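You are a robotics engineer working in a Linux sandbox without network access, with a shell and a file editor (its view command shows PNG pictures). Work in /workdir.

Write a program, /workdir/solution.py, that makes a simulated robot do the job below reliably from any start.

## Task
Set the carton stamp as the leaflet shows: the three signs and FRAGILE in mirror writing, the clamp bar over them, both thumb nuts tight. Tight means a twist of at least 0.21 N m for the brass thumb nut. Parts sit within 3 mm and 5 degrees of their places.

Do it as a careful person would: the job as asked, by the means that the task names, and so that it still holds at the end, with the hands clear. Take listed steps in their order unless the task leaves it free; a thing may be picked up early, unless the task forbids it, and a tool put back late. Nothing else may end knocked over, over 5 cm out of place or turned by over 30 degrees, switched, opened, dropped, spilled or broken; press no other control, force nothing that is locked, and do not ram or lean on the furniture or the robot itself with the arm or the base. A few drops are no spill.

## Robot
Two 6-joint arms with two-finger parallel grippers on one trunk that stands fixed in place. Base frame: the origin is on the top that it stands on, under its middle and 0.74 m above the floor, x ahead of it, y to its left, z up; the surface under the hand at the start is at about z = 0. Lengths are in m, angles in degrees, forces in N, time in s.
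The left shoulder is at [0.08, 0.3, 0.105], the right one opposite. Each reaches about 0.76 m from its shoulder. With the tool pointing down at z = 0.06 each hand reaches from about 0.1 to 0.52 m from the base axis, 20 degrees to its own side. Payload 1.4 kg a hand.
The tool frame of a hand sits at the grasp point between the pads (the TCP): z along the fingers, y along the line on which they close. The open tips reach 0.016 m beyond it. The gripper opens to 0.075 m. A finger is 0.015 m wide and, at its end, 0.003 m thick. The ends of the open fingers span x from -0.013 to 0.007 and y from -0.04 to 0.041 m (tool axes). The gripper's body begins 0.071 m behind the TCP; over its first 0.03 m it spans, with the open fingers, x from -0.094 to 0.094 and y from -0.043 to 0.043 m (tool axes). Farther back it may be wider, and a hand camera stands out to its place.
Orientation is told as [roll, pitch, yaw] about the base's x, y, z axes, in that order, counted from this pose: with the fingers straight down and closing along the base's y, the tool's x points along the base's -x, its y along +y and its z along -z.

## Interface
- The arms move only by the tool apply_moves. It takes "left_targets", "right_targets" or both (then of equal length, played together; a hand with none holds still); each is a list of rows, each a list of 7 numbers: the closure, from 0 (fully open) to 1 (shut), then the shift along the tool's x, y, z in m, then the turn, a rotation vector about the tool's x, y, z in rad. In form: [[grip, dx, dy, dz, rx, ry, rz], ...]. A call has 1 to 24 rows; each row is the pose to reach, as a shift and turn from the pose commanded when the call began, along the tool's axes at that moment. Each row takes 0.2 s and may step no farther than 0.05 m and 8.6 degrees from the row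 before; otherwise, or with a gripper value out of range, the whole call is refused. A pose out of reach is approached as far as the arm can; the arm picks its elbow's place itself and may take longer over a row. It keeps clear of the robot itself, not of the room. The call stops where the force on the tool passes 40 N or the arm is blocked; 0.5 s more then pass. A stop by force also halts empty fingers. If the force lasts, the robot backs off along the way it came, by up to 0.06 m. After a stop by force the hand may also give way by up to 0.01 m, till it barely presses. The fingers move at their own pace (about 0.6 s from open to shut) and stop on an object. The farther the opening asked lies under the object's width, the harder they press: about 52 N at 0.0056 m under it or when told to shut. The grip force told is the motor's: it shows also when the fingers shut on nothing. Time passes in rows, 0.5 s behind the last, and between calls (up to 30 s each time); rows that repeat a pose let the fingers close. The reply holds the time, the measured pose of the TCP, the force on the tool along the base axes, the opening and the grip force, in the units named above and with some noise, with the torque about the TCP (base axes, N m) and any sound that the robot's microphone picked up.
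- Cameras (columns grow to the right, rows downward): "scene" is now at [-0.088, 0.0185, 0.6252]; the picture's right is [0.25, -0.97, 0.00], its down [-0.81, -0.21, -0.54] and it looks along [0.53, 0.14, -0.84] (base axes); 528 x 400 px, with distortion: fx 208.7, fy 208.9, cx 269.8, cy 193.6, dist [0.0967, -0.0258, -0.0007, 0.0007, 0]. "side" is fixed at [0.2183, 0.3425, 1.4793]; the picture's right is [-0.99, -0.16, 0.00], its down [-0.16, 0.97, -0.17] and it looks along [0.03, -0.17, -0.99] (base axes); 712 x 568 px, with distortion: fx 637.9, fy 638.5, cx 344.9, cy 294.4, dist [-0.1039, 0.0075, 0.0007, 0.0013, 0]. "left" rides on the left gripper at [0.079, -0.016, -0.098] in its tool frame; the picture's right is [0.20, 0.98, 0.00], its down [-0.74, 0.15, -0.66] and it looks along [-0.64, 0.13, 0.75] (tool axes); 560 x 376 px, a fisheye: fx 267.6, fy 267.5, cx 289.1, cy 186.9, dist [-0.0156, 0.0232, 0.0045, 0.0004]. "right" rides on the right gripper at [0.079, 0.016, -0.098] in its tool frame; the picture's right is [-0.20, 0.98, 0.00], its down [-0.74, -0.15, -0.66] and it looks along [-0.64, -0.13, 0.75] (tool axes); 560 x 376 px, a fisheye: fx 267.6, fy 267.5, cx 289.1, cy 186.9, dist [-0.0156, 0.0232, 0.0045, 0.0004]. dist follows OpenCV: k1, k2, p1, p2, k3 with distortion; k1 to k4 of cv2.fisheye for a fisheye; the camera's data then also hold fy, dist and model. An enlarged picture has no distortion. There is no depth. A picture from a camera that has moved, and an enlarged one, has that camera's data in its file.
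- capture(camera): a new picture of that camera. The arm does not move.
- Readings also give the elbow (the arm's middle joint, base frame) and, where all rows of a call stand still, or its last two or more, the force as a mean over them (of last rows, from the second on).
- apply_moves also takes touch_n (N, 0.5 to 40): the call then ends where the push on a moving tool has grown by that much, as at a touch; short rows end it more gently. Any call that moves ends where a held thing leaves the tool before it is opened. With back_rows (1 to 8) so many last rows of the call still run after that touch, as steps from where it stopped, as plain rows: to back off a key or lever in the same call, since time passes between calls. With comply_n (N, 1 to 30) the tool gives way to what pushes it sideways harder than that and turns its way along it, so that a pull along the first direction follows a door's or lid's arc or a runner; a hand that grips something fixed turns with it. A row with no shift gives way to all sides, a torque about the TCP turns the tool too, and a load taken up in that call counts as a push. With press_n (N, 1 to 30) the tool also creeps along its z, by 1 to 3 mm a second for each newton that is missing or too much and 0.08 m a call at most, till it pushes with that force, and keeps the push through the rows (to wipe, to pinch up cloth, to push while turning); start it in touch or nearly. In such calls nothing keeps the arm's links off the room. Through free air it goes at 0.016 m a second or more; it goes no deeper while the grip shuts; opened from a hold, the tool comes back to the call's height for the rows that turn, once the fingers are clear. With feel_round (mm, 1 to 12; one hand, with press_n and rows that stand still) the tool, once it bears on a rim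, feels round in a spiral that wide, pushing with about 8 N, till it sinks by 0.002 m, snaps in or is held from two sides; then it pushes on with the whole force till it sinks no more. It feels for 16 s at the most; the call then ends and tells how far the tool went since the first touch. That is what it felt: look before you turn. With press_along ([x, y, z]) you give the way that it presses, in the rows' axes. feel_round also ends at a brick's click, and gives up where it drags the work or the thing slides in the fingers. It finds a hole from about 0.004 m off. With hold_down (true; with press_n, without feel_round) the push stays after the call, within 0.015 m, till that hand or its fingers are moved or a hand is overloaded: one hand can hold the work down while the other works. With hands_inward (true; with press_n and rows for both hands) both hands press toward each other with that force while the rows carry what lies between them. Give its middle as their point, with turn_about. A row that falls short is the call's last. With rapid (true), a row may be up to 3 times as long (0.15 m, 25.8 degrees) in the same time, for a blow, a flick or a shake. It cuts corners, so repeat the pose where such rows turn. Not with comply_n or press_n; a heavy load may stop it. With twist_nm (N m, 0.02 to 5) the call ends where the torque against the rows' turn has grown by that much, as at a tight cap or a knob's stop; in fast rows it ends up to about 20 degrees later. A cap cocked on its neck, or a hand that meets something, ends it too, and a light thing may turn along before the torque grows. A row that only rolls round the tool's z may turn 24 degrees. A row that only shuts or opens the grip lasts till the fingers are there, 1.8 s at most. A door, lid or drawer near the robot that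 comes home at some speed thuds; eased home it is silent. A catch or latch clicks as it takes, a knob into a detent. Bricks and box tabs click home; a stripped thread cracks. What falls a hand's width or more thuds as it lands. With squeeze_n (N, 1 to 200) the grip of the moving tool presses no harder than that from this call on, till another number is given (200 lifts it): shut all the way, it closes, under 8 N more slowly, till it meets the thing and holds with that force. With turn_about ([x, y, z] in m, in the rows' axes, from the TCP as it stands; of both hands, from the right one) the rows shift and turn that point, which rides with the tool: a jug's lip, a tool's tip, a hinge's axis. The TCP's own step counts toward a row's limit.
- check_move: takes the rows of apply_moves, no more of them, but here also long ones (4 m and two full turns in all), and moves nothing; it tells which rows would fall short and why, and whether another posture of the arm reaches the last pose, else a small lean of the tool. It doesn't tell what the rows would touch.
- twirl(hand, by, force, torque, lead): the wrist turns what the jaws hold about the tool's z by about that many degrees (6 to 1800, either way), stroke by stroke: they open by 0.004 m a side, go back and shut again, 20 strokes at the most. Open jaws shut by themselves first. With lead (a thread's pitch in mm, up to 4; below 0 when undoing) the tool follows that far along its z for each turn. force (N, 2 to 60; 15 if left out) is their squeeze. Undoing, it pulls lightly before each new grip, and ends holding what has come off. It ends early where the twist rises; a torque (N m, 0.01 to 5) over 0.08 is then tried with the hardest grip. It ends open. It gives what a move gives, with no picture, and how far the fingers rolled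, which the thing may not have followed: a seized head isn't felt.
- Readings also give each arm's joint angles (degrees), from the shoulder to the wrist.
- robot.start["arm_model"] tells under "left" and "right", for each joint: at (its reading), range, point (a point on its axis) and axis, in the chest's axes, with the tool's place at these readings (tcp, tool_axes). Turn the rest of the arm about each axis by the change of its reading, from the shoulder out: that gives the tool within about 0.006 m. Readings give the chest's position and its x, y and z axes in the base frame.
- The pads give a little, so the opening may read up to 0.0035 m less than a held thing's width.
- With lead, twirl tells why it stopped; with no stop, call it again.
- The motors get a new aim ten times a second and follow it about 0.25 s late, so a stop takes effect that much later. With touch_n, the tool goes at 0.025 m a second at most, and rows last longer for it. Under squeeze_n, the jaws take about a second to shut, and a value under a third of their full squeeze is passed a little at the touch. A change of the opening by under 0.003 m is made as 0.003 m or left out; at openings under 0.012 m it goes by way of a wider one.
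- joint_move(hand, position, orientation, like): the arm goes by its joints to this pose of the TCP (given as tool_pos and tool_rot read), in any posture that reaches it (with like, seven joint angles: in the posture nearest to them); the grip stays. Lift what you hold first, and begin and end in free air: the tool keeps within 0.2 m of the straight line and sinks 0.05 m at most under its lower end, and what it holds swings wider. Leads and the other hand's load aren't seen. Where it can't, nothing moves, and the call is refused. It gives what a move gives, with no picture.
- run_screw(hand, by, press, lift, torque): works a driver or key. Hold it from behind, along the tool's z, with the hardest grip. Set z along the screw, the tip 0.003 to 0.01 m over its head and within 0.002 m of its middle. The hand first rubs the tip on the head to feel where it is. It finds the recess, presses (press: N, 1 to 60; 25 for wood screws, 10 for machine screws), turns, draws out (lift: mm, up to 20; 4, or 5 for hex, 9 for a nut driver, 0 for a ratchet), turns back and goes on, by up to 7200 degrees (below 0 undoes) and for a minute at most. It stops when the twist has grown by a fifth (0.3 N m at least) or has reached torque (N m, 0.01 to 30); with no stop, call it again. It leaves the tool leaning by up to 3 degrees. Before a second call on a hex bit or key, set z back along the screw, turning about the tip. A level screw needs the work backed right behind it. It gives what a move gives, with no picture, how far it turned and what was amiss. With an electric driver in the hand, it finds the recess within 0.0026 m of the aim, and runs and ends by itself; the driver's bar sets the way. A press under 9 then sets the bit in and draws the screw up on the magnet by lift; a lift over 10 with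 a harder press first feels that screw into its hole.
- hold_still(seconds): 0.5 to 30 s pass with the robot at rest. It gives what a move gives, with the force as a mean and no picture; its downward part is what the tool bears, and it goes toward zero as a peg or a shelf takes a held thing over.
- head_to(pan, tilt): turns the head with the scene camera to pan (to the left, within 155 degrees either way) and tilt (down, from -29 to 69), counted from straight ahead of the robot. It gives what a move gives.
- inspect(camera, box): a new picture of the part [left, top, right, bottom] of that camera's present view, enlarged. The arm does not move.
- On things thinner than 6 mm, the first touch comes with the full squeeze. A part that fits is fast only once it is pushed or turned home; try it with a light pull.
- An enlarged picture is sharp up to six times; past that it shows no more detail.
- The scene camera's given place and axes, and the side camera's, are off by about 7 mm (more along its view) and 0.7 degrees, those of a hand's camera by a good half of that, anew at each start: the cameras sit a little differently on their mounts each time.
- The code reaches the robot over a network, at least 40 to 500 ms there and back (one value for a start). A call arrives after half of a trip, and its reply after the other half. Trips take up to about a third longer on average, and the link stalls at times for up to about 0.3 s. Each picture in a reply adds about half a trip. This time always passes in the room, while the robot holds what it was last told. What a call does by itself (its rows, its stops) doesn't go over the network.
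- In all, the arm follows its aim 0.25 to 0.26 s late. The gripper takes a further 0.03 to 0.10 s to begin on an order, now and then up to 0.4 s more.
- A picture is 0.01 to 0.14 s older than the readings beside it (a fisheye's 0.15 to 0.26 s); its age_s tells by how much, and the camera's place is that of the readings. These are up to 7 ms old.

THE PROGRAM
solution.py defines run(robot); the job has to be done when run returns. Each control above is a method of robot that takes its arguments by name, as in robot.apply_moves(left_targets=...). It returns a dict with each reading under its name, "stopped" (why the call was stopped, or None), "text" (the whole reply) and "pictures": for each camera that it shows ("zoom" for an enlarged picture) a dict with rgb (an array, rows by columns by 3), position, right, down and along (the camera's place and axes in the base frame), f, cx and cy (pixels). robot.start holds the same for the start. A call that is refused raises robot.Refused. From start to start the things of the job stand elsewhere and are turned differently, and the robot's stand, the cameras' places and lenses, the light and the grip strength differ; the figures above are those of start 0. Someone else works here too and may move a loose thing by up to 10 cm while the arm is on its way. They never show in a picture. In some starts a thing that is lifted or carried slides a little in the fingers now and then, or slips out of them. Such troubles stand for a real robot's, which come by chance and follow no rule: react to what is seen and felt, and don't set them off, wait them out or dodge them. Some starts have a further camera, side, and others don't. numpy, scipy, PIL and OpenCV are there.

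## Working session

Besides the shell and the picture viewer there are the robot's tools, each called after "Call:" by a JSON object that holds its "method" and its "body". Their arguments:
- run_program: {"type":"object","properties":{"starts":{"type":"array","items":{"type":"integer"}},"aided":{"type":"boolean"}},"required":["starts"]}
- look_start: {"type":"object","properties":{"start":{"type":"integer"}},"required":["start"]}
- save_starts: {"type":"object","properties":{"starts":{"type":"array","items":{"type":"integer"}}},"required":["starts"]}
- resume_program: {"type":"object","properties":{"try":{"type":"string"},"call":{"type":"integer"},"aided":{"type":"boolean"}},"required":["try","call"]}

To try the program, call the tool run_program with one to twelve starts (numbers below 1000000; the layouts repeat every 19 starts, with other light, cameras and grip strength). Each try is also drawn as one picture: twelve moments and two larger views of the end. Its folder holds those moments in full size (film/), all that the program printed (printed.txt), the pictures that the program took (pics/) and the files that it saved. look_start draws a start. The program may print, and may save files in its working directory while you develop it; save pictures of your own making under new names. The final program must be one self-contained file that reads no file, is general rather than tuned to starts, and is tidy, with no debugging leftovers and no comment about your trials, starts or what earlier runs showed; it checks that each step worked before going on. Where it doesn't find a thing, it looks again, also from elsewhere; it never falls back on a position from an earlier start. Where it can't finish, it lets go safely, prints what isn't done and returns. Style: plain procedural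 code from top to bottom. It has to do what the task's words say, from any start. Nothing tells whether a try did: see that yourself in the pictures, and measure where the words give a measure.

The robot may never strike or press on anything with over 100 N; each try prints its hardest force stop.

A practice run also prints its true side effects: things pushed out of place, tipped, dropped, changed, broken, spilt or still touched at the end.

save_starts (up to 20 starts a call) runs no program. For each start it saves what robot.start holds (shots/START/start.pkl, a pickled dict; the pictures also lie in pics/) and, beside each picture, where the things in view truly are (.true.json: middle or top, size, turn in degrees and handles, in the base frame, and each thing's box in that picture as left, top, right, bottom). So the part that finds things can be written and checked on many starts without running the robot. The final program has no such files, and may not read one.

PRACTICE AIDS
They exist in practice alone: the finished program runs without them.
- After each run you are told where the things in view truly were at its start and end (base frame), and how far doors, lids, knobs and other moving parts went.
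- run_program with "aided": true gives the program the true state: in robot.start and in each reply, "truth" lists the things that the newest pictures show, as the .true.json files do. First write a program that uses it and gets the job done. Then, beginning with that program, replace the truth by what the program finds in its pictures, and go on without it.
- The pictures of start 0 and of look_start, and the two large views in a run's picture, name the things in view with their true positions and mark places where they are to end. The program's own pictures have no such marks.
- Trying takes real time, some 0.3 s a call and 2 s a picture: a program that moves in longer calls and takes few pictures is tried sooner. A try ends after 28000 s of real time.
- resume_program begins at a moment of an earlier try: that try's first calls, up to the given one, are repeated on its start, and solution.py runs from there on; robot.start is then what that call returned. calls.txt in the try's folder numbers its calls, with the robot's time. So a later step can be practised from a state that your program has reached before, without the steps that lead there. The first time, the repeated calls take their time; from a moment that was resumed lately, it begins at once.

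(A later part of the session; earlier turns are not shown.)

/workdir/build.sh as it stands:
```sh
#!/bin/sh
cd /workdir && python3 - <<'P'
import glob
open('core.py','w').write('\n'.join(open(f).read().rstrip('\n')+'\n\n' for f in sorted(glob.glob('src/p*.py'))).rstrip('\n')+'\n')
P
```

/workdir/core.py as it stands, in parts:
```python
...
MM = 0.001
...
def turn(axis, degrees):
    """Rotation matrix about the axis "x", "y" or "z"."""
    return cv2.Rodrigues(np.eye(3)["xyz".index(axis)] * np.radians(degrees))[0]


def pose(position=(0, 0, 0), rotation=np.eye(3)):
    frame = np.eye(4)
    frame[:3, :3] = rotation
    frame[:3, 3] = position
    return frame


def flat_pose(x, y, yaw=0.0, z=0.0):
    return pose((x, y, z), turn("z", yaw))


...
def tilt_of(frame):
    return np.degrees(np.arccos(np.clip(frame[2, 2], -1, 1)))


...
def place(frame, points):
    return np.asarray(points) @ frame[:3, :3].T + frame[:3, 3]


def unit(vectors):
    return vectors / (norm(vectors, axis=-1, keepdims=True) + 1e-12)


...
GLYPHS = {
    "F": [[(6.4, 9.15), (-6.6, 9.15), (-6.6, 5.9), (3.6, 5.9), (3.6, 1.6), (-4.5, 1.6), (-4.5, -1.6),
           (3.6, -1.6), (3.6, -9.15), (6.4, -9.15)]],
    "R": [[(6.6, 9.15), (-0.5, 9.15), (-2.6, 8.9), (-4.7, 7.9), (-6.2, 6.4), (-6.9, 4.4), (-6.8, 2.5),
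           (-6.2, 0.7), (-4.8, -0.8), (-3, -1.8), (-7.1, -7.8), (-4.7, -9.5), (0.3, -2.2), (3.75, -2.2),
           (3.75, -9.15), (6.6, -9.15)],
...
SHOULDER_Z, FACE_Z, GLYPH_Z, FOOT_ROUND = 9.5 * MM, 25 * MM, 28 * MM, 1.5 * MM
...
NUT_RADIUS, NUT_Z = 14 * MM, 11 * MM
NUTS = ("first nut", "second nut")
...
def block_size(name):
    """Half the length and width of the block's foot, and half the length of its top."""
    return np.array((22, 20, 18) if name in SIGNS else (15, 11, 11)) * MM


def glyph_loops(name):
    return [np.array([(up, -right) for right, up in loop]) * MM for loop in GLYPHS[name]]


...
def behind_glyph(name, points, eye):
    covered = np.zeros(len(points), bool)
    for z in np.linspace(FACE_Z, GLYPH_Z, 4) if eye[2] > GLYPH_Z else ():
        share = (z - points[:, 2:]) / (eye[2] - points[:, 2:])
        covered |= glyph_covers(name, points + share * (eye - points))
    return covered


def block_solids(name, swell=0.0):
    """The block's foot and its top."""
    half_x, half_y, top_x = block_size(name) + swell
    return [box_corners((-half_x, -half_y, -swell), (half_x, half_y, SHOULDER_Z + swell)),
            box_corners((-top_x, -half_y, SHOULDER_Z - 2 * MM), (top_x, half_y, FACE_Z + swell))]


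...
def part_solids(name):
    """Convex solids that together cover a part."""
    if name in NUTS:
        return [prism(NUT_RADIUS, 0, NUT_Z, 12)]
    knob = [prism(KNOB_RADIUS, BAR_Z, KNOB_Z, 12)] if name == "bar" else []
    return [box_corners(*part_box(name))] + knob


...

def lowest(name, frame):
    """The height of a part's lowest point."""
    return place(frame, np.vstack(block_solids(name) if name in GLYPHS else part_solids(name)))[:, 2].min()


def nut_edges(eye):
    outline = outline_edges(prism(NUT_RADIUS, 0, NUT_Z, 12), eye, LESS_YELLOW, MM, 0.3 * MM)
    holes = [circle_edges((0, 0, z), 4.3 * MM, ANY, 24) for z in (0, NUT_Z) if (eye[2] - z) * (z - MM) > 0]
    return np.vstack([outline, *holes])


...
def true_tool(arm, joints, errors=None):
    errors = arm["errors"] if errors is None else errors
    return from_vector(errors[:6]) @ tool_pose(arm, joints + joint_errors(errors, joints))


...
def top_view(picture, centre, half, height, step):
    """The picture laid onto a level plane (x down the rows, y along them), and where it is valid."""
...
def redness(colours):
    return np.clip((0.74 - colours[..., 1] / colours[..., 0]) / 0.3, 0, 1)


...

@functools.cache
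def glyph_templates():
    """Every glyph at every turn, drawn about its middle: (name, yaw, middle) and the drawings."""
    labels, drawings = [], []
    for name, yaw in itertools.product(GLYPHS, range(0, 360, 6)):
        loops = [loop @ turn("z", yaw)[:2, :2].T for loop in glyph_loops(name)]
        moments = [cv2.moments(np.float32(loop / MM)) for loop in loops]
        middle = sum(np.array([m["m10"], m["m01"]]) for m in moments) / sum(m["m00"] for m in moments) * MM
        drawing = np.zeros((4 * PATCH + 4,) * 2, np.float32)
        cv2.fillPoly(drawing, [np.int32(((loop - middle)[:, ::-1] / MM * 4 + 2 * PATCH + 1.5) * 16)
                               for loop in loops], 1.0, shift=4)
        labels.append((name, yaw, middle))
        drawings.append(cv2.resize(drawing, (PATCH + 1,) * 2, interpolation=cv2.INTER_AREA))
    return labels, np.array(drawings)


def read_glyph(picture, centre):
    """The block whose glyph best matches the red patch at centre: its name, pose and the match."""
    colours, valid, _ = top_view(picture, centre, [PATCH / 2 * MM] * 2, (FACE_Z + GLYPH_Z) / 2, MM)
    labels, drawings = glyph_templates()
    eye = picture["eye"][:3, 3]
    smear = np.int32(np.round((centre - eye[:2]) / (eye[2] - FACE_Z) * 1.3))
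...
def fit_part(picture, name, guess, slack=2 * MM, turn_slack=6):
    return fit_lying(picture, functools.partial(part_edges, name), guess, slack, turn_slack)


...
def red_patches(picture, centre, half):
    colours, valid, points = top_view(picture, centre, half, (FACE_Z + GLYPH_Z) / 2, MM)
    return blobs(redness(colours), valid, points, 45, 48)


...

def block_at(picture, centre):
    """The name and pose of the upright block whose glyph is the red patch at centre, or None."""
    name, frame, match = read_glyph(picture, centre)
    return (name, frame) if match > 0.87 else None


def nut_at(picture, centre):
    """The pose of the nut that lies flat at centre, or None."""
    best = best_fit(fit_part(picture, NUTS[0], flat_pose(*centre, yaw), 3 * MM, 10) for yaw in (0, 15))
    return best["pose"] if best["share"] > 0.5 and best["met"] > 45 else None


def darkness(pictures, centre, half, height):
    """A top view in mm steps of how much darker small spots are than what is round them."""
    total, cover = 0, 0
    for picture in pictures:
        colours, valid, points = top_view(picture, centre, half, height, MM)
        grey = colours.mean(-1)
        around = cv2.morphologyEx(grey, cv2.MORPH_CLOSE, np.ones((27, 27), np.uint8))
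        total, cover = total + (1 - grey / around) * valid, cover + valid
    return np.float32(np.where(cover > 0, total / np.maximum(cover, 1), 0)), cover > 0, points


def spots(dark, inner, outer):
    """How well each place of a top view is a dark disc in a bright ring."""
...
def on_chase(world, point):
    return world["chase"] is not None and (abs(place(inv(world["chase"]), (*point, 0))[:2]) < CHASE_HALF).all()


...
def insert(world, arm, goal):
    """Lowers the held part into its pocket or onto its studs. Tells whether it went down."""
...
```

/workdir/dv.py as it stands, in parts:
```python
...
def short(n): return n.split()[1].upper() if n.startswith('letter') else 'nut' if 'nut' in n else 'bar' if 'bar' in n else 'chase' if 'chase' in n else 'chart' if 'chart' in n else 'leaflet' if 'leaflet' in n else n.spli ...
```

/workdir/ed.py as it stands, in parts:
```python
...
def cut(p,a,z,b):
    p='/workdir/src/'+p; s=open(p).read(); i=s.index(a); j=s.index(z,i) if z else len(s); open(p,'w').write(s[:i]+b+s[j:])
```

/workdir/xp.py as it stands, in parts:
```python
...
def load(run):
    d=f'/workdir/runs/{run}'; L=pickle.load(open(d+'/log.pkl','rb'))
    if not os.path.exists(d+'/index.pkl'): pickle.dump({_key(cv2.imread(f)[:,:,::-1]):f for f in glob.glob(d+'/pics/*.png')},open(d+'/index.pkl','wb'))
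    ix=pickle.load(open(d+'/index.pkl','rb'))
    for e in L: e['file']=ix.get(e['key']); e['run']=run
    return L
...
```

```bash
cd /workdir && cat src/pb_steps.py t13.py
```

```text
# ---------------------------------------------------------------- picking up and putting down


def filled(world):
    return [name for name in world["done"] if name in POCKETS]


def look_at_part(world, arm, name):
    """Measures a part that should lie below the hand, and notes what lies round it."""
    guess = world["parts"][name]
    lose(world, name, guess)
    picture = shoot(arm)
    scan(world, picture, guess[:2, 3], (0.14, 0.14), name)
    frame = bar_in(picture, guess[:2, 3]) if name == "bar" else world["parts"].get(name)
    if frame is None:
        return False
    world["parts"][name] = frame
    if name != "bar" and norm(frame[:2, 3] - guess[:2, 3]) < 0.03:
        frame = fit_part(picture, name, frame, 3 * MM)["pose"]
        picture = shoot(arm, place(inv(where(arm)) @ frame, (0, 0, 0.012)), 0.075)
        result = fit_part(picture, name, frame, 1.5 * MM, 3)
        print("look", name, round(result["share"], 2), ((result["pose"] - guess)[:3, 3] * 1e3).round(1), round(tilt_of(result["pose"]), 1))  # DEV
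        if result["share"] < 0.35:
            lose(world, name, guess)
            return False
        world["parts"][name] = result["pose"]
    return True


def measure_held(arm):
    """Measures how the held part sits in the hand. Tells whether it was seen there."""
    name, held = arm["holds"], arm["held"]
    picture = shoot(arm) if name == "bar" else shoot(arm, place(held, (0, 0, 0.012)), 0.075)
    to_camera = inv(picture["in_tool"])
    covers = [place(to_camera, corners) for corners in hand_solids(arm["width"])]
    reaches = [8, 5, 3, 2, 2] if name == "bar" else [20, 12, 7, 4, 2.5, 2]

    def fit(x, z, pitch, reaches=reaches):
        slid = pose(TIPS + (x * MM, 0, z * MM), turn("y", pitch)) @ pose(-TIPS) @ held
        return fit_shape(picture, functools.partial(part_edges, name), to_camera @ slid,
                         [3 * MM, MM, 3 * MM, 2, 5, 2], reaches, covers, pivot=to_camera @ pose(TIPS))

    unmoved = fit(0, 0, 0, reaches[-3:])
    results = [fit(*slide) for slide in ((0, 0, 0), (1.5, -1.5, -1.5), (-1.5, 1.5, 1.5))]
    if best_fit(results + [unmoved])["share"] < 0.5:
        results += [fit(*slide) for slide in itertools.product((-4, 0, 4), (-4, 0, 4, 8), (-12, 0, 12))]
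    result = best_fit(results) if merit(best_fit(results)) > 1.08 * merit(unmoved) else unmoved
    seen = picture["in_tool"] @ result["pose"]
    print("held", name, round(result["share"], 2), np.r_[(seen - held)[:3, 3] * 1e3, np.degrees(to_vector(seen @ inv(held))[3:])].round(1))  # DEV
    if result["share"] > 0.35:
        arm["held"] = seen
    return result["share"] > 0.35


def still_holds(arm):
    return arm["width"] > arm["grasp"]["width"] - 4 * MM


def held_pose(arm):
    return where(arm) @ arm["held"]


def let_go(arm):
    """Opens the fingers just enough and lifts them clear."""
    arm["holds"] = None
    set_grip(arm, max(arm["opening"], arm["grasp"]["opening"]))
    rise(arm, max(0.055 - place(aimed(arm), TIPS)[2], 0.005))


def pick(world, name, grasp):
    """Looks at a part, takes it and lifts it. Tells whether the hand now holds it."""
    arm, planned = grasp["arm"], flattened(world["parts"][name])
    take_turn(world, arm)
    arm["opening"] = min(grasp["opening"] + 0.02, FULL_OPENING)
    approach(world, arm, raised(planned @ grasp["tool"], 0.055))
    if not look_at_part(world, arm, name):
        return False
    frame = world["parts"][name]
    period = 180 if name in ("I", "bar") else 30 if name in NUTS else 360
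    twist = yaw_of(inv(planned) @ frame)
    frame = frame @ flat_pose(0, 0, wrap(twist, period) - twist)
    world["parts"][name] = frame
    if (norm(frame[:2, 3] - planned[:2, 3]) > 0.025 or abs(wrap(twist, period)) > 16
            or grasp_cost(world, grasp, frame, obstacles(world, name)) == np.inf):
        return False
    target = frame @ grasp["tool"]
    arm["opening"] = grasp["opening"]
    approach(world, arm, target, 0.045)
    miss = place(where(arm), TIPS) - place(target, TIPS)
    arm["grasp"] = grasp
    if norm(miss) < 4 * MM:
        arm["holds"], arm["held"] = name, inv(where(arm)) @ frame
        arm["held"][1, 3] = inv(grasp["tool"])[1, 3]
        set_grip(arm, 0)
    print("grasp", (miss * 1e3).round(1), arm["width"])  # DEV
    if arm["holds"] and -3.5 * MM < arm["width"] - grasp["width"] < 1.5 * MM:
        rise(arm, CARRY_Z + 4 * MM - frame[2, 3])
        if still_holds(arm) and measure_held(arm):
            return True
        print("LOST after lift", arm["width"], arm["reply"]["stopped"])  # DEV
        if still_holds(arm):
            approach(world, arm, raised(target, -MM), 0.03)
    arm["failures"].append(target)
    let_go(arm)
    return False


def carry_over(world, arm, goal):
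    """Brings the held part over goal. Tells whether it is still held."""
    for _ in range(3):
        arrived = approach(world, arm, raised(goal, CARRY_Z - goal[2, 3]) @ inv(arm["held"]))
        if arrived or not still_holds(arm):
            break
    return still_holds(arm) and measure_held(arm)


def put_down(world, arm, spot=None):
    """Puts the held part on the bare table, at spot if that is free."""
    name = arm["holds"]
    for _ in range(3):
        boxes = obstacles(world, name)
        if spot is None:
            here = held_pose(arm)[:2, 3]
            spots = sorted(((cost + 10 * norm(each[:2, 3] - here), each) for cost, each in free_spots(world, name, boxes)), key=cheapest)
            spot = next(each for _, each in spots if grasp_cost(world, arm["grasp"], each, boxes) < 2)
        if not carry_over(world, arm, spot) and not still_holds(arm):
            break
        scan(world, shoot(arm), spot[:2, 3], (0.1, 0.1))
        if clearance(place(spot, box_corners(*part_box(name))), obstacles(world, name)) > 6 * MM:
            approach(world, arm, raised(spot, -2 * MM) @ inv(arm["held"]), CARRY_Z)
            if held_pose(arm)[2, 3] < 5 * MM:
                break
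            rise(arm, CARRY_Z)
        spot = None
    world["parts"][name] = flattened(held_pose(arm))
    let_go(arm)


# ---------------------------------------------------------------- setting the parts

# Twists in N m as the motors tell them; their friction adds up to 0.15 to the nut's own.
WANTED_TWIST, LEAST_TWIST = 0.5, 0.38


def look_at_chase(world, arm):
    """The chase's pose as this arm sees it from where it is, or None."""
    picture = shoot(arm)
    to_camera = inv(picture["eye"])
    covers = [place(inv(world["chase"]) @ world["parts"][name], corners)
              for name in world["done"] if name not in POCKETS for corners in part_solids(name)]
    shape = functools.partial(chase_edges, filled=filled(world), covers=covers)
    result = fit_shape(picture, shape, to_camera @ world["chase"], [2 * MM, 2 * MM, MM, 0.25, 0.25, 0.5],
                       [6, 4, 3, 2, 2], picture["covers"], pivot=to_camera @ flat_pose(*where(arm)[:2, 3]))
    seen = picture["eye"] @ result["pose"]
    print("chase", round(result["share"], 2), round(result["met"]), (to_vector(inv(world["chase"]) @ seen) * [1e3, 1e3, 1e3, 57.3, 57.3, 57.3]).round(2))  # DEV
    return seen if result["share"] > 0.4 else None


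def fitting_points(name):
    """The points of a part's sole that have to meet their places."""
    if name in POCKETS:
        return np.array([block_size(name) * (1, 1, 0), block_size(name) * (-1, -1, 0)])
    return STUDS * (0, 1, 0) if name == "bar" else np.zeros((1, 3))


def misses(arm, goal):
    points = fitting_points(arm["holds"])
    return place(held_pose(arm), points) - place(goal, points)


def line_up(world, arm, goal, height, drop):
    """Lets the held part down to height above goal until it comes to rest within a hair of the line."""
    aim = raised(goal, height)
    for attempt in range(5):
        approach(world, arm, aim @ inv(arm["held"]), drop)
        miss = misses(arm, raised(goal, height))
        print("  line", (miss * 1e3).round(1).tolist())  # DEV
        if not still_holds(arm) or norm(miss[:, :2], axis=1).max() < (0.7 + 0.1 * attempt) * MM:
            break
        aim = aim @ from_vector(-0.4 * to_vector(inv(raised(goal, height)) @ held_pose(arm)))
        if attempt < 4:
            rise(arm, drop)
    return aim


def insert(world, arm, goal):
    """Lowers the held part into its pocket or onto its studs. Tells whether it went down."""
    name = arm["holds"]
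    rim = PLATE_Z if name in POCKETS else STUD_Z
    seat = raised(goal, NUT_START_Z - goal[2, 3]) if name in NUTS else goal
    for attempt in range(8):
        if not carry_over(world, arm, goal):
            return False
        chase = look_at_chase(world, arm)
        if chase is None:
            return False
        nudge = flat_pose(*turn("z", 120 * attempt)[:2, 0] * (attempt // 2) * 0.5 * MM)
        target = chase @ inv(world["chase"]) @ seat @ nudge
        height = rim + 3.5 * MM - seat[2, 3]
        aim = line_up(world, arm, target, height, 0.025)
        tool = aim @ inv(arm["held"])
        play(arm, sinking(arm, tool, raised(tool, -height - 3 * MM), 3 * MM))
        print("  sunk", (misses(arm, target) * 1e3).round(1).tolist(), arm["reply"][arm["name"] + "_force"], arm["reply"]["stopped"])  # DEV
        if not still_holds(arm):
            return False
        if name in NUTS:
            measure_held(arm)
        if misses(arm, target)[:, 2].max() < 2.5 * MM:
            return True
        rise(arm, CARRY_Z - seat[2, 3])
    return False


def look_at_nut(arm, name, guess):
    """The pose of a nut on its stud below the hand, or None."""
    picture = shoot(arm, place(inv(where(arm)) @ guess, (0, 0, NUT_Z / 2)), 0.08)
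    result = best_fit(fit_part(picture, name, guess @ flat_pose(0, 0, yaw), 2 * MM, 10) for yaw in (0, 15))
    print("  nut", round(result["share"], 2), (result["pose"][:3, 3] * 1e3).round(1), round(tilt_of(result["pose"]), 1))  # DEV
    return result["pose"] if result["share"] > 0.4 else None


def grip_nut(world, arm, name, nut):
    """Comes down round a nut on its stud, the wrist wound back, and takes hold. Gives its pose, or None."""
    correction = np.zeros(3)
    for _ in range(5):
        target = stroke_pose(arm, flat_pose(*nut[:2, 3], 0, max(nut[2, 3] - MM, NUT_SEAT_Z + 2 * MM)), STROKE / 2)
        approach(world, arm, pose(correction) @ target, 0.02)
        seen = look_at_nut(arm, name, nut)
        if seen is not None:
            tips = place(where(arm), TIPS)
            miss = tips - place(target, TIPS) - (seen - nut)[:3, 3] * (1, 1, 0)
            print("  grip", (miss * 1e3).round(1))  # DEV
            if norm(miss[:2]) < 2.5 * MM and abs(miss[2]) < 2.5 * MM:
                set_grip(arm, 0)
                if still_holds(arm) and norm(place(where(arm), TIPS) - tips) < 5 * MM:
                    return seen
                print("SQUEEZED", arm["width"])  # DEV
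            nut, correction = seen, correction - np.clip(0.6 * miss, -2 * MM, 2 * MM)
        release_nut(arm)
    return None


def release_nut(arm):
    arm["holds"] = None
    set_grip(arm, 2 * NUT_RADIUS + 16 * MM)
    rise(arm, 0.018)


def stroke(arm, step):
    """Turns the held nut on by a stroke, step degrees a row. Tells whether it ran freely."""
    start = aimed(arm)
    waypoints = [joints_for(arm, start @ pose(rotation=turn("z", angle))) for angle in np.linspace(0, STROKE, 19)]
    return play(arm, paced(arm, waypoints, least=round(STROKE / step)), twist_nm=0.25)


def wrench(arm):
    """Turns the held nut on in small steps. Tells whether it withstood a tight nut's twist."""
    start, most = aimed(arm), 0.0
    for angle in np.arange(2, 37, 2):
        play(arm, [joints_for(arm, start @ pose(rotation=turn("z", angle)))] * 3)
        most = max(most, arm["reply"][arm["name"] + "_torque"][2])
        if most > WANTED_TWIST:
            break
    print("wrench", angle, most)  # DEV
    play(arm, [joint_angles(arm, arm["read"])] * 2)
    return most > LEAST_TWIST


def screw_down(world, arm, name, nut):
    """Runs a nut down its stud stroke by stroke. Tells whether it is home and tight."""
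    stiff = False
    if arm["holds"]:
        stroke(arm, 8)
    for _ in range(40):
        release_nut(arm)
        nut = grip_nut(world, arm, name, nut)
        if nut is None:
            return False
        low = nut[2, 3] < NUT_SEAT_Z + 2.5 * MM
        if stiff and low and wrench(arm):
            release_nut(arm)
            return look_at_nut(arm, name, nut) is not None
        stiff = not (stiff and low) and not stroke(arm, 4 if low else 8)
    release_nut(arm)
    return False


def is_set(world, arm, name, goal):
    """Looks whether a part that has been let go lies in its place."""
    chase = look_at_chase(world, arm)
    if chase is None:
        return False
    goal = chase @ inv(world["chase"]) @ goal
    picture = shoot(arm) if name == "bar" else shoot(arm, place(inv(where(arm)) @ goal, (0, 0, 0.018)), 0.08)
    solids = [place(chase @ inv(world["chase"]) @ world["parts"][other], corners)
              for other in filled(world) for corners in part_solids(other)]
    if name in POCKETS:
        solids.append(place(chase, part_solids("chase")[0]))
    picture["covers"] += [place(inv(picture["eye"]), corners) for corners in solids]
    result = fit_part(picture, name, goal, 1.5 * MM, 3)
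    off = place(result["pose"], fitting_points(name)) - place(goal, fitting_points(name))
    print("is_set", name, round(result["share"], 2), (off * 1e3).round(1).tolist())  # DEV
    return result["share"] > 0.35 and abs(off).max() < 3 * MM


def set_part(world, name):
    """Finds a part and sets it in its place, by way of a new grasp where need be."""
    for _ in range(10):
        if name not in world["parts"] and not search(world, name):
            return False
        grasp, goal = plan_move(world, name, 0.01)
        if grasp is None:
            grasp, goal = plan_move(world, name, 0)
        if grasp is None:
            print("NO PLAN", name, world["parts"][name][:2, 3])  # DEV
            lose(world, name, world["parts"][name])
            continue
        arm = grasp["arm"]
        print("PLAN", name, arm["reply"]["clock"], arm["name"], grasp["yaw"], grasp["lean"], goal[:3, 3].round(3))  # DEV
        if not pick(world, name, grasp):
            continue
        if goal[2, 3] == 0:
            put_down(world, arm, goal)
        elif insert(world, arm, goal):
            if name not in NUTS:
                let_go(arm)
            if screw_down(world, arm, name, held_pose(arm)) if name in NUTS else is_set(world, arm, name, goal):
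                world["parts"][name] = goal
                return True
            print("NOT SET", name)  # DEV
            lose(world, name, goal)
        elif still_holds(arm):
            put_down(world, arm)
        else:
            print("LOST", name, arm["reply"]["stopped"])  # DEV
            lose(world, name, held_pose(arm))
            let_go(arm)
    return False
from xp import *
D=pickle.load(open('v/fallen.pkl','rb'))
ims=[]
for i,(a,b) in enumerate(D):
    n=b['name']
    if n=='bar' or i in(20,26,12): continue
    A,B=picture(a),picture(b); w=dict(parts=b['parts'],chase=b['chase'],done=b['done'])
    eye=B['eye']; c=(eye[:3,3]+eye[:3,2]*(STRAY_Z-eye[2,3])/eye[2,2])[:2]
    t0=time.time(); S=strays(w,A,c,(.14,.14))
    if not S: print(i,n,'no stray'); continue
    P=likely_poses(w,A,n,S[0],8); t1=time.time()
    R=[fit_fallen(w,B,n,p@flat_pose(0,0,y),3*MM) for p in P for y in ((0,180) if n in GLYPHS else (0,15))]
    k=int(np.argmax([merit(r) for r in R])); r=R[k]; f=r['pose']
    others=[merit(o) for o in R if abs(o['pose'][:3,2]@f[:3,2])<.9 or n in GLYPHS and abs(o['pose'][:3,0]@f[:3,0])<.9]
    print(i,n[:3],len(S),'k',k//2,'share %.2f merit %.0f next %.0f'%(r['share'],merit(r),max(others+[0])),(place(f,part_middle(n))*1e3).round(),'up',f[2,:3],'low %.1f'%(lowest(n,f)*1e3),'t %.1f %.1f'%(t1-t0,time.time()-t1))
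    ims.append(cv2.resize(draw(B,dict(r,pose=inv(eye)@f),1,1.3,crop=300),(220,220)))
while len(ims)%7: ims.append(ims[0]*0)
cv2.imwrite('v/a.png',np.vstack([np.hstack(ims[k:k+7]) for k in range(0,len(ims),7)]))
```

```bash
cd /workdir && ./build.sh && python3 t13.py && cat dv.py ed.py t2.py
```

```text
0 G 1 k 0 share 0.52 merit 56 next 11 [358. 360.  12.] up [ 0.01 -1.    0.02] low 0.4 t 0.3 0.6
1 G 1 k 0 share 0.73 merit 93 next 30 [358. 359.  13.] up [ 0.   -1.    0.03] low 1.4 t 0.3 0.6
2 I 2 k 2 share 0.68 merit 107 next 6 [304. -19.  28.] up [ 0. -0.  1.] low 14.1 t 0.3 0.6
3 I 1 k 0 share 0.76 merit 131 next 15 [305. -21.  28.] up [-0. -0.  1.] low 14.2 t 0.3 0.7
4 L 3 k 0 share 0.00 merit 0 next 0 [303. -18.  32.] up [0.47 0.27 0.84] low 10.1 t 0.3 0.1
5 L 1 k 0 share 0.63 merit 89 next 13 [347.  90.  26.] up [ 0.01  1.   -0.02] low 14.3 t 0.3 0.6
6 E 3 k 0 share 0.00 merit 0 next 0 [339.  96.  32.] up [-0.72  0.19  0.66] low 10.1 t 0.3 0.1
7 E 2 k 6 share 0.61 merit 101 next 18 [194. 137.  10.] up [ 0.01 -1.   -0.03] low -1.0 t 0.3 0.6
8 fir 1 k 4 share 0.80 merit 82 next 28 [ 442. -562.   10.] up [-0.02 -0.01 -1.  ] low 4.3 t 0.2 0.3
9 fir 1 k 0 share 0.34 merit 14 next 10 [ 442. -561.   13.] up [-0.72  0.48  0.49] low -1.8 t 0.2 0.3
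10 gla 1 k 0 share 0.27 merit 17 next 6 [ 314. -208.   20.] up [ 0.   -1.   -0.01] low 0.2 t 0.3 0.6
11 gla 1 k 0 share 0.38 merit 31 next 15 [ 313. -207.   21.] up [-0.01  1.    0.  ] low 0.7 t 0.3 0.6
13 umb 2 k 5 share 0.62 merit 97 next 11 [ 376. -182.   14.] up [0. 0. 1.] low 0.1 t 0.3 0.7
14 F 3 k 2 share 0.54 merit 53 next 20 [288. -26.  26.] up [-0.39  0.19  0.9 ] low 5.3 t 0.3 0.6
15 F 1 k 2 share 0.64 merit 99 next 17 [288. -25.  26.] up [-0.43  0.19  0.88] low 5.0 t 0.3 0.6
16 R 1 k 2 share 0.75 merit 86 next 22 [358.  94.  22.] up [-0.57  0.81 -0.13] low 5.3 t 0.2 0.6
17 R 1 k 4 share 0.57 merit 67 next 16 [359.  94.  21.] up [-0.57  0.81 -0.12] low 4.5 t 0.3 0.6
18 A 3 k 4 share 0.95 merit 9 next 7 [279. -13.  33.] up [-0.63  0.35  0.7 ] low 10.1 t 0.2 0.2
19 A 2 k 1 share 0.45 merit 52 next 21 [227. 126.  11.] up [ 0.01  1.   -0.02] low -0.7 t 0.3 0.5
21 G 2 k 0 share 0.00 merit 0 next 0 [215. 122.  21.] up [0.75 0.2  0.63] low -0.9 t 0.3 0.1
22 I 1 k 0 share 0.63 merit 92 next 8 [508.  63.  12.] up [-0.01  1.   -0.02] low 0.9 t 0.3 0.5
23 I 1 k 2 share 0.44 merit 33 next 19 [508.  64.  12.] up [ 0.07  1.   -0.01] low 0.2 t 0.3 0.5
24 L 1 k 6 share 0.63 merit 66 next 49 [299. 134.  25.] up [ 0.01  1.   -0.01] low 13.5 t 0.3 0.4
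25 L 3 k 1 share 0.72 merit 116 next 20 [300. 134.  25.] up [-0.01  1.   -0.03] low 13.5 t 0.3 0.5
27 fir 1 k 7 share 0.79 merit 81 next 29 [ 335. -398.    7.] up [ 0. -0. -1.] low 1.6 t 0.2 0.3
28 sec 3 k 0 share 0.77 merit 76 next 17 [322. -63.  28.] up [-1. -0. -0.] low 14.4 t 0.2 0.4
29 sec 3 k 0 share 0.00 merit 0 next 0 [361.  99.  19.] up [-0.25  0.07  0.97] low 9.8 t 0.2 0.0
from core import *
import core, pickle
from mont import mont
np.set_printoptions(precision=2,suppress=True,linewidth=200)
def draw(pic,f,scale=2,gain=1.5,im=None,crop=0):
    if im is None: im=cv2.resize(np.clip(pic['rgb'][:,:,::-1]*gain,0,255).astype(np.uint8),None,fx=scale,fy=scale,interpolation=cv2.INTER_CUBIC)
    if 'edges' not in f: return im
    U=project(pic,place(f['pose'],f['edges'][:,:3]))
    for u,w in zip(U,f['match']): cv2.circle(im,(int((u[0]+.5)*scale),int((u[1]+.5)*scale)),1,(0,255,0) if w>.3 else (255,0,255),-1)
    if crop:
        c=((U.min(0)+U.max(0))/2*scale); im=cv2.getRectSubPix(im,(crop,crop),(float(c[0]),float(c[1])))
    return im
def short(n): return n.split()[1].upper() if n.startswith('letter') else 'nut' if 'nut' in n else 'bar' if 'bar' in n else 'chase' if 'chase' in n else 'chart' if 'chart' in n else 'leaflet' if 'leaflet' in n else n.split()[0]
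def sub(p,a,b,c=1):
    p='/workdir/src/'+p; s=open(p).read(); assert a in s,(p,a); open(p,'w').write(s.replace(a,b,c))
def cut(p,a,z,b):
    p='/workdir/src/'+p; s=open(p).read(); i=s.index(a); j=s.index(z,i) if z else len(s); open(p,'w').write(s[:i]+b+s[j:])
from dv import *
from dev_truth import truth
import time,sys,core
class Rb:
    def check_move(s,**k): return dict(text='every row is in reach')
def world_of(i,T=None):
    rb=Rb(); rb.start=pickle.load(open(f'shots/{i}/start.pkl','rb')); parts={}; nuts=list(NUTS)
    for t in truth(i):
        n=short(t['name'])
        if n in('chart','leaflet','chase'): continue
        parts[nuts.pop(0) if n=='nut' else n]=flat_pose(*t['centre'][:2],t['yaw']+90)
    w=new_world(rb); w.update(parts=parts,chase=flat_pose(.327,parts['P'][1,3]-.294),back=.462)
    return w
if __name__=='__main__':
  for i in map(int,sys.argv[1:]):
    w=world_of(i); o=[]; t0=time.time()
    for n in STEPS:
        if n not in w['parts']: continue
        s=n[:3]+':'
        for k in range(3):
            g,to=plan_move(w,n,.01)
            if g is None: s+='FAIL'; break
            s+=f"{g['arm']['name'][0].upper()}{g['yaw']}"+(f"/{g['lean']:.0f}" if g['lean'] else '')
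            w['parts'][n]=to
            if to[2,3]>0: break
            s+='>'
        w['done'].append(n); o.append(s)
    print(i,' '.join(o),round(time.time()-t0))
```

View /workdir/v/a.png

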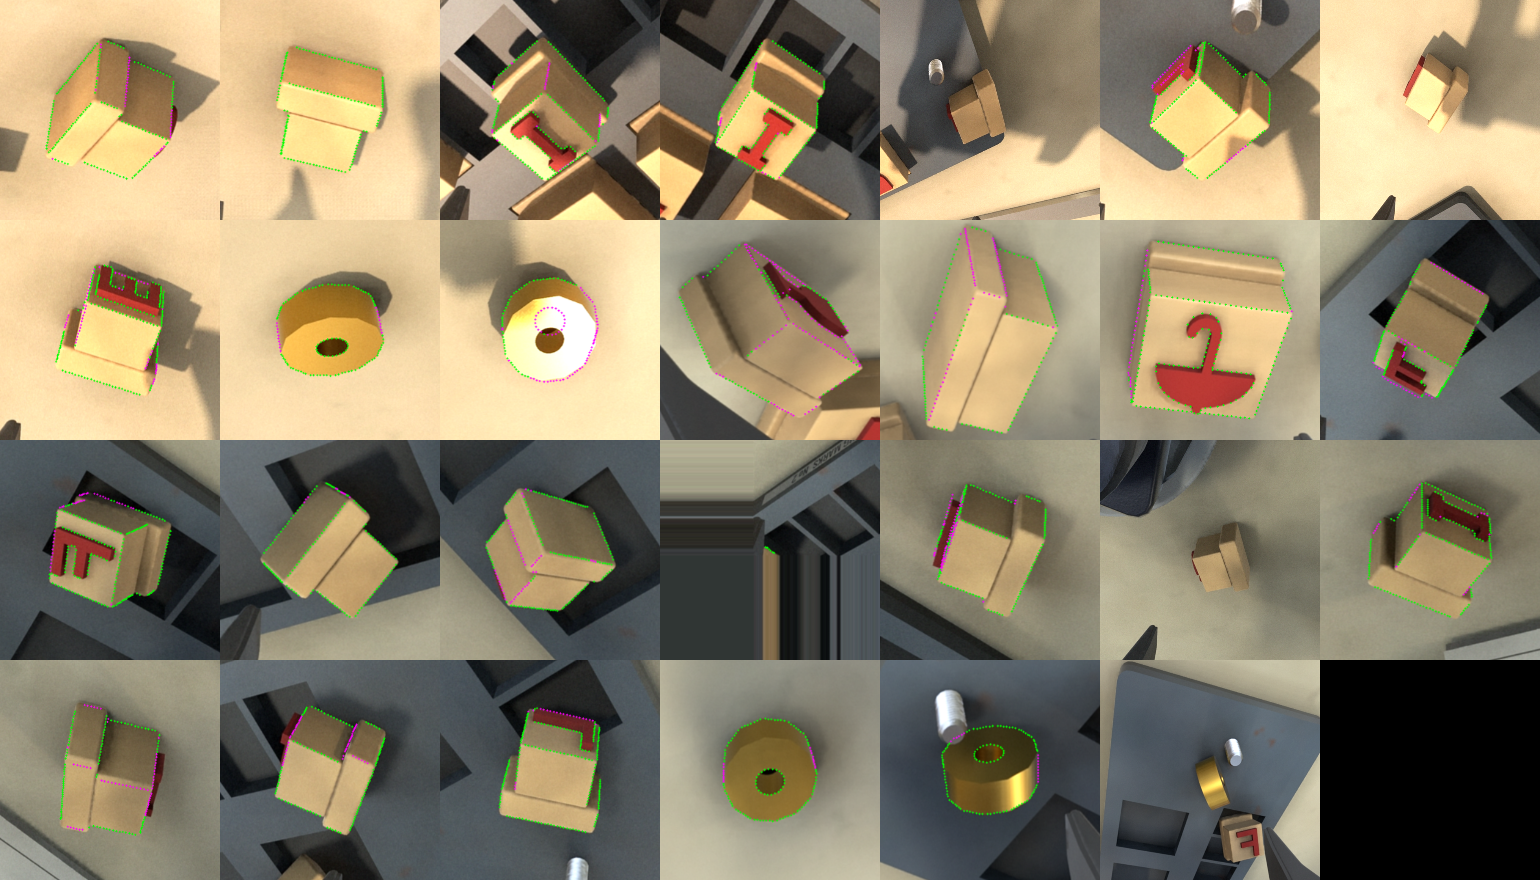

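```bash
cd /workdir && cp -r src v/src_before_recovery && cat > v/e1.py <<'E'
import sys; sys.path.insert(0,'/workdir')
from ed import *
# ---- models
cut('p4_models.py','def lowest(','def nut_edges','''@functools.cache
def part_corners(name):
    if name not in GLYPHS:
        return np.vstack(part_solids(name))
    return np.vstack([*block_solids(name), np.insert(np.vstack(glyph_loops(name)), 2, GLYPH_Z, axis=1)])


def lowest(name, frame):
    """The height of a part's lowest point."""
    return place(frame, part_corners(name))[:, 2].min()


def nearest_alike(name, frame, other):
    """Of the poses in which a part looks the same as at frame, the one that is turned most like other."""
    period = 30 if name in NUTS else 180 if name in ("I", "bar") or tilt_of(frame) > 60 else 360
    flips = [pose(), pose((0, 0, NUT_Z), turn("x", 180))][:1 + (name in NUTS)]
    return max((frame @ flip @ flat_pose(0, 0, yaw) for flip in flips for yaw in range(0, 360, period)),
               key=lambda each: (each * other)[:3, :3].sum())


''')
# ---- find
cut('p6_find.py','def block_at(','def nut_at','''def block_at(picture, centre):
    """The name and pose of the upright block whose glyph is the red patch at centre, or None."""
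    name, frame, match = read_glyph(picture, centre)
    return (name, frame) if match > 0.87 else None


def glyph_agrees(picture, name, frame):
    """Whether the face of a block at frame shows this glyph the right way round, or is out of sight."""
    picture = dict(picture, eye=inv(frame) @ picture["eye"])
    eye = picture["eye"][:3, 3]
    if unit(eye - (0, 0, FACE_Z))[2] < 0.4:
        return True
    colours, valid, points = top_view(picture, (0, 0), block_size(name)[[2, 1]], FACE_Z, 0.5 * MM)
    points, red = np.insert(points[valid], 2, FACE_Z, axis=1), redness(colours[valid]) > 0.5

    def overlap(glyph, sign):
        expected = behind_glyph(glyph, points * (sign, sign, 1), eye * (sign, sign, 1))
        return (expected & red).sum() / max((expected | red).sum(), 1)

    print("   glyph", name, round(overlap(name, 1), 2), max((round(overlap(g, s), 2), g, s) for g in GLYPHS for s in (1, -1) if g != name or s < 0))  # DEV
    return overlap(name, 1) > max(0.55, *(overlap(glyph, sign) - 0.02 for glyph in GLYPHS for sign in (1, -1)))


''')
E
python3 v/e1.py && ./build.sh && cat > t14.py <<'E'
from xp import *
# shares of scan readings in hand pictures (right ones) and glyph overlap in close-ups
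import core
out=[]; core.print=lambda *a: out.append(a)
S=[];G=[]
for run in sys.argv[1:]:
    L=load(run)
    for i,e in enumerate(L):
        if e['kind']!='hand' or not e['file']: continue
        p=picture(e)
        if 'model' in p and e['by'] in('look_at_part','views','sweep','put_down'):
            c=true_tool(e['arm'],p['joints'])[:2,3]
            for m in red_patches(p,c,(.2,.2)):
                if on_chase(dict(chase=e['chase']),m): continue
                n,f,mt=read_glyph(p,m)
                if mt<=.87: continue
                r=fit_part(p,n,f,3*MM); wood=(r['edges'][:,9]<-1) if 'edges' in r else None
                T=[t for t in e['truth'] if short(t['name'])==n]
                ok=bool(T) and norm(np.array(T[0]['centre'][:2])-f[:2,3])<.03 and abs(T[0]['centre'][2]-.014)<.001
                out.clear(); g=glyph_agrees(p,n,r['pose'])
                S.append((ok,round(r['share'],2),round(r['match'][wood].mean(),2) if wood is not None and wood.any() else 0,round(mt,3),round(norm(p['eye'][:3,3]-f[:3,3]),2),n,g,out[0][2] if out else None,run,i))
good=np.array([s[1:5] for s in S if s[0]],float); print(len(good),np.percentile(good,[0,2,10,50],axis=0))
print('agree',np.mean([s[6] for s in S if s[0]]))
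for s in S:
    if not s[0]: print(s)
E
ls runs | tail -20; python3 t14.py 024_start3 024_start7 027_start8 029_start10
```

```text
018_start2
019_start2
020_start2
021_start2
022_start1
022_start3
022_start4
022_start5
023_start3
024_start10
024_start3
024_start5
024_start6
024_start7
024_start8
025_start7
026_start7
027_start8
028_start10
029_start10
124 [[0.43 0.35 0.88 0.18]
 [0.45 0.37 0.9  0.18]
 [0.51 0.42 0.94 0.19]
 [0.59 0.55 0.96 0.21]]
agree 0.9516129032258065
(np.False_, np.float64(0.55), np.float64(0.48), np.float32(0.925), np.float64(0.29), 'F', np.True_, np.float64(0.74), '024_start3', 60)
(np.False_, np.float64(0.14), np.float64(0.06), np.float32(0.893), np.float64(0.2), 'I', np.True_, np.float64(0.6), '027_start8', 26)
(np.False_, np.float64(0.25), np.float64(0.08), np.float32(0.923), np.float64(0.33), 'F', np.True_, np.float64(0.72), '029_start10', 7)
(False, np.float64(0.13), np.float64(0.01), np.float32(0.929), np.float64(0.25), 'glass', np.True_, np.float64(0.78), '029_start10', 59)
```

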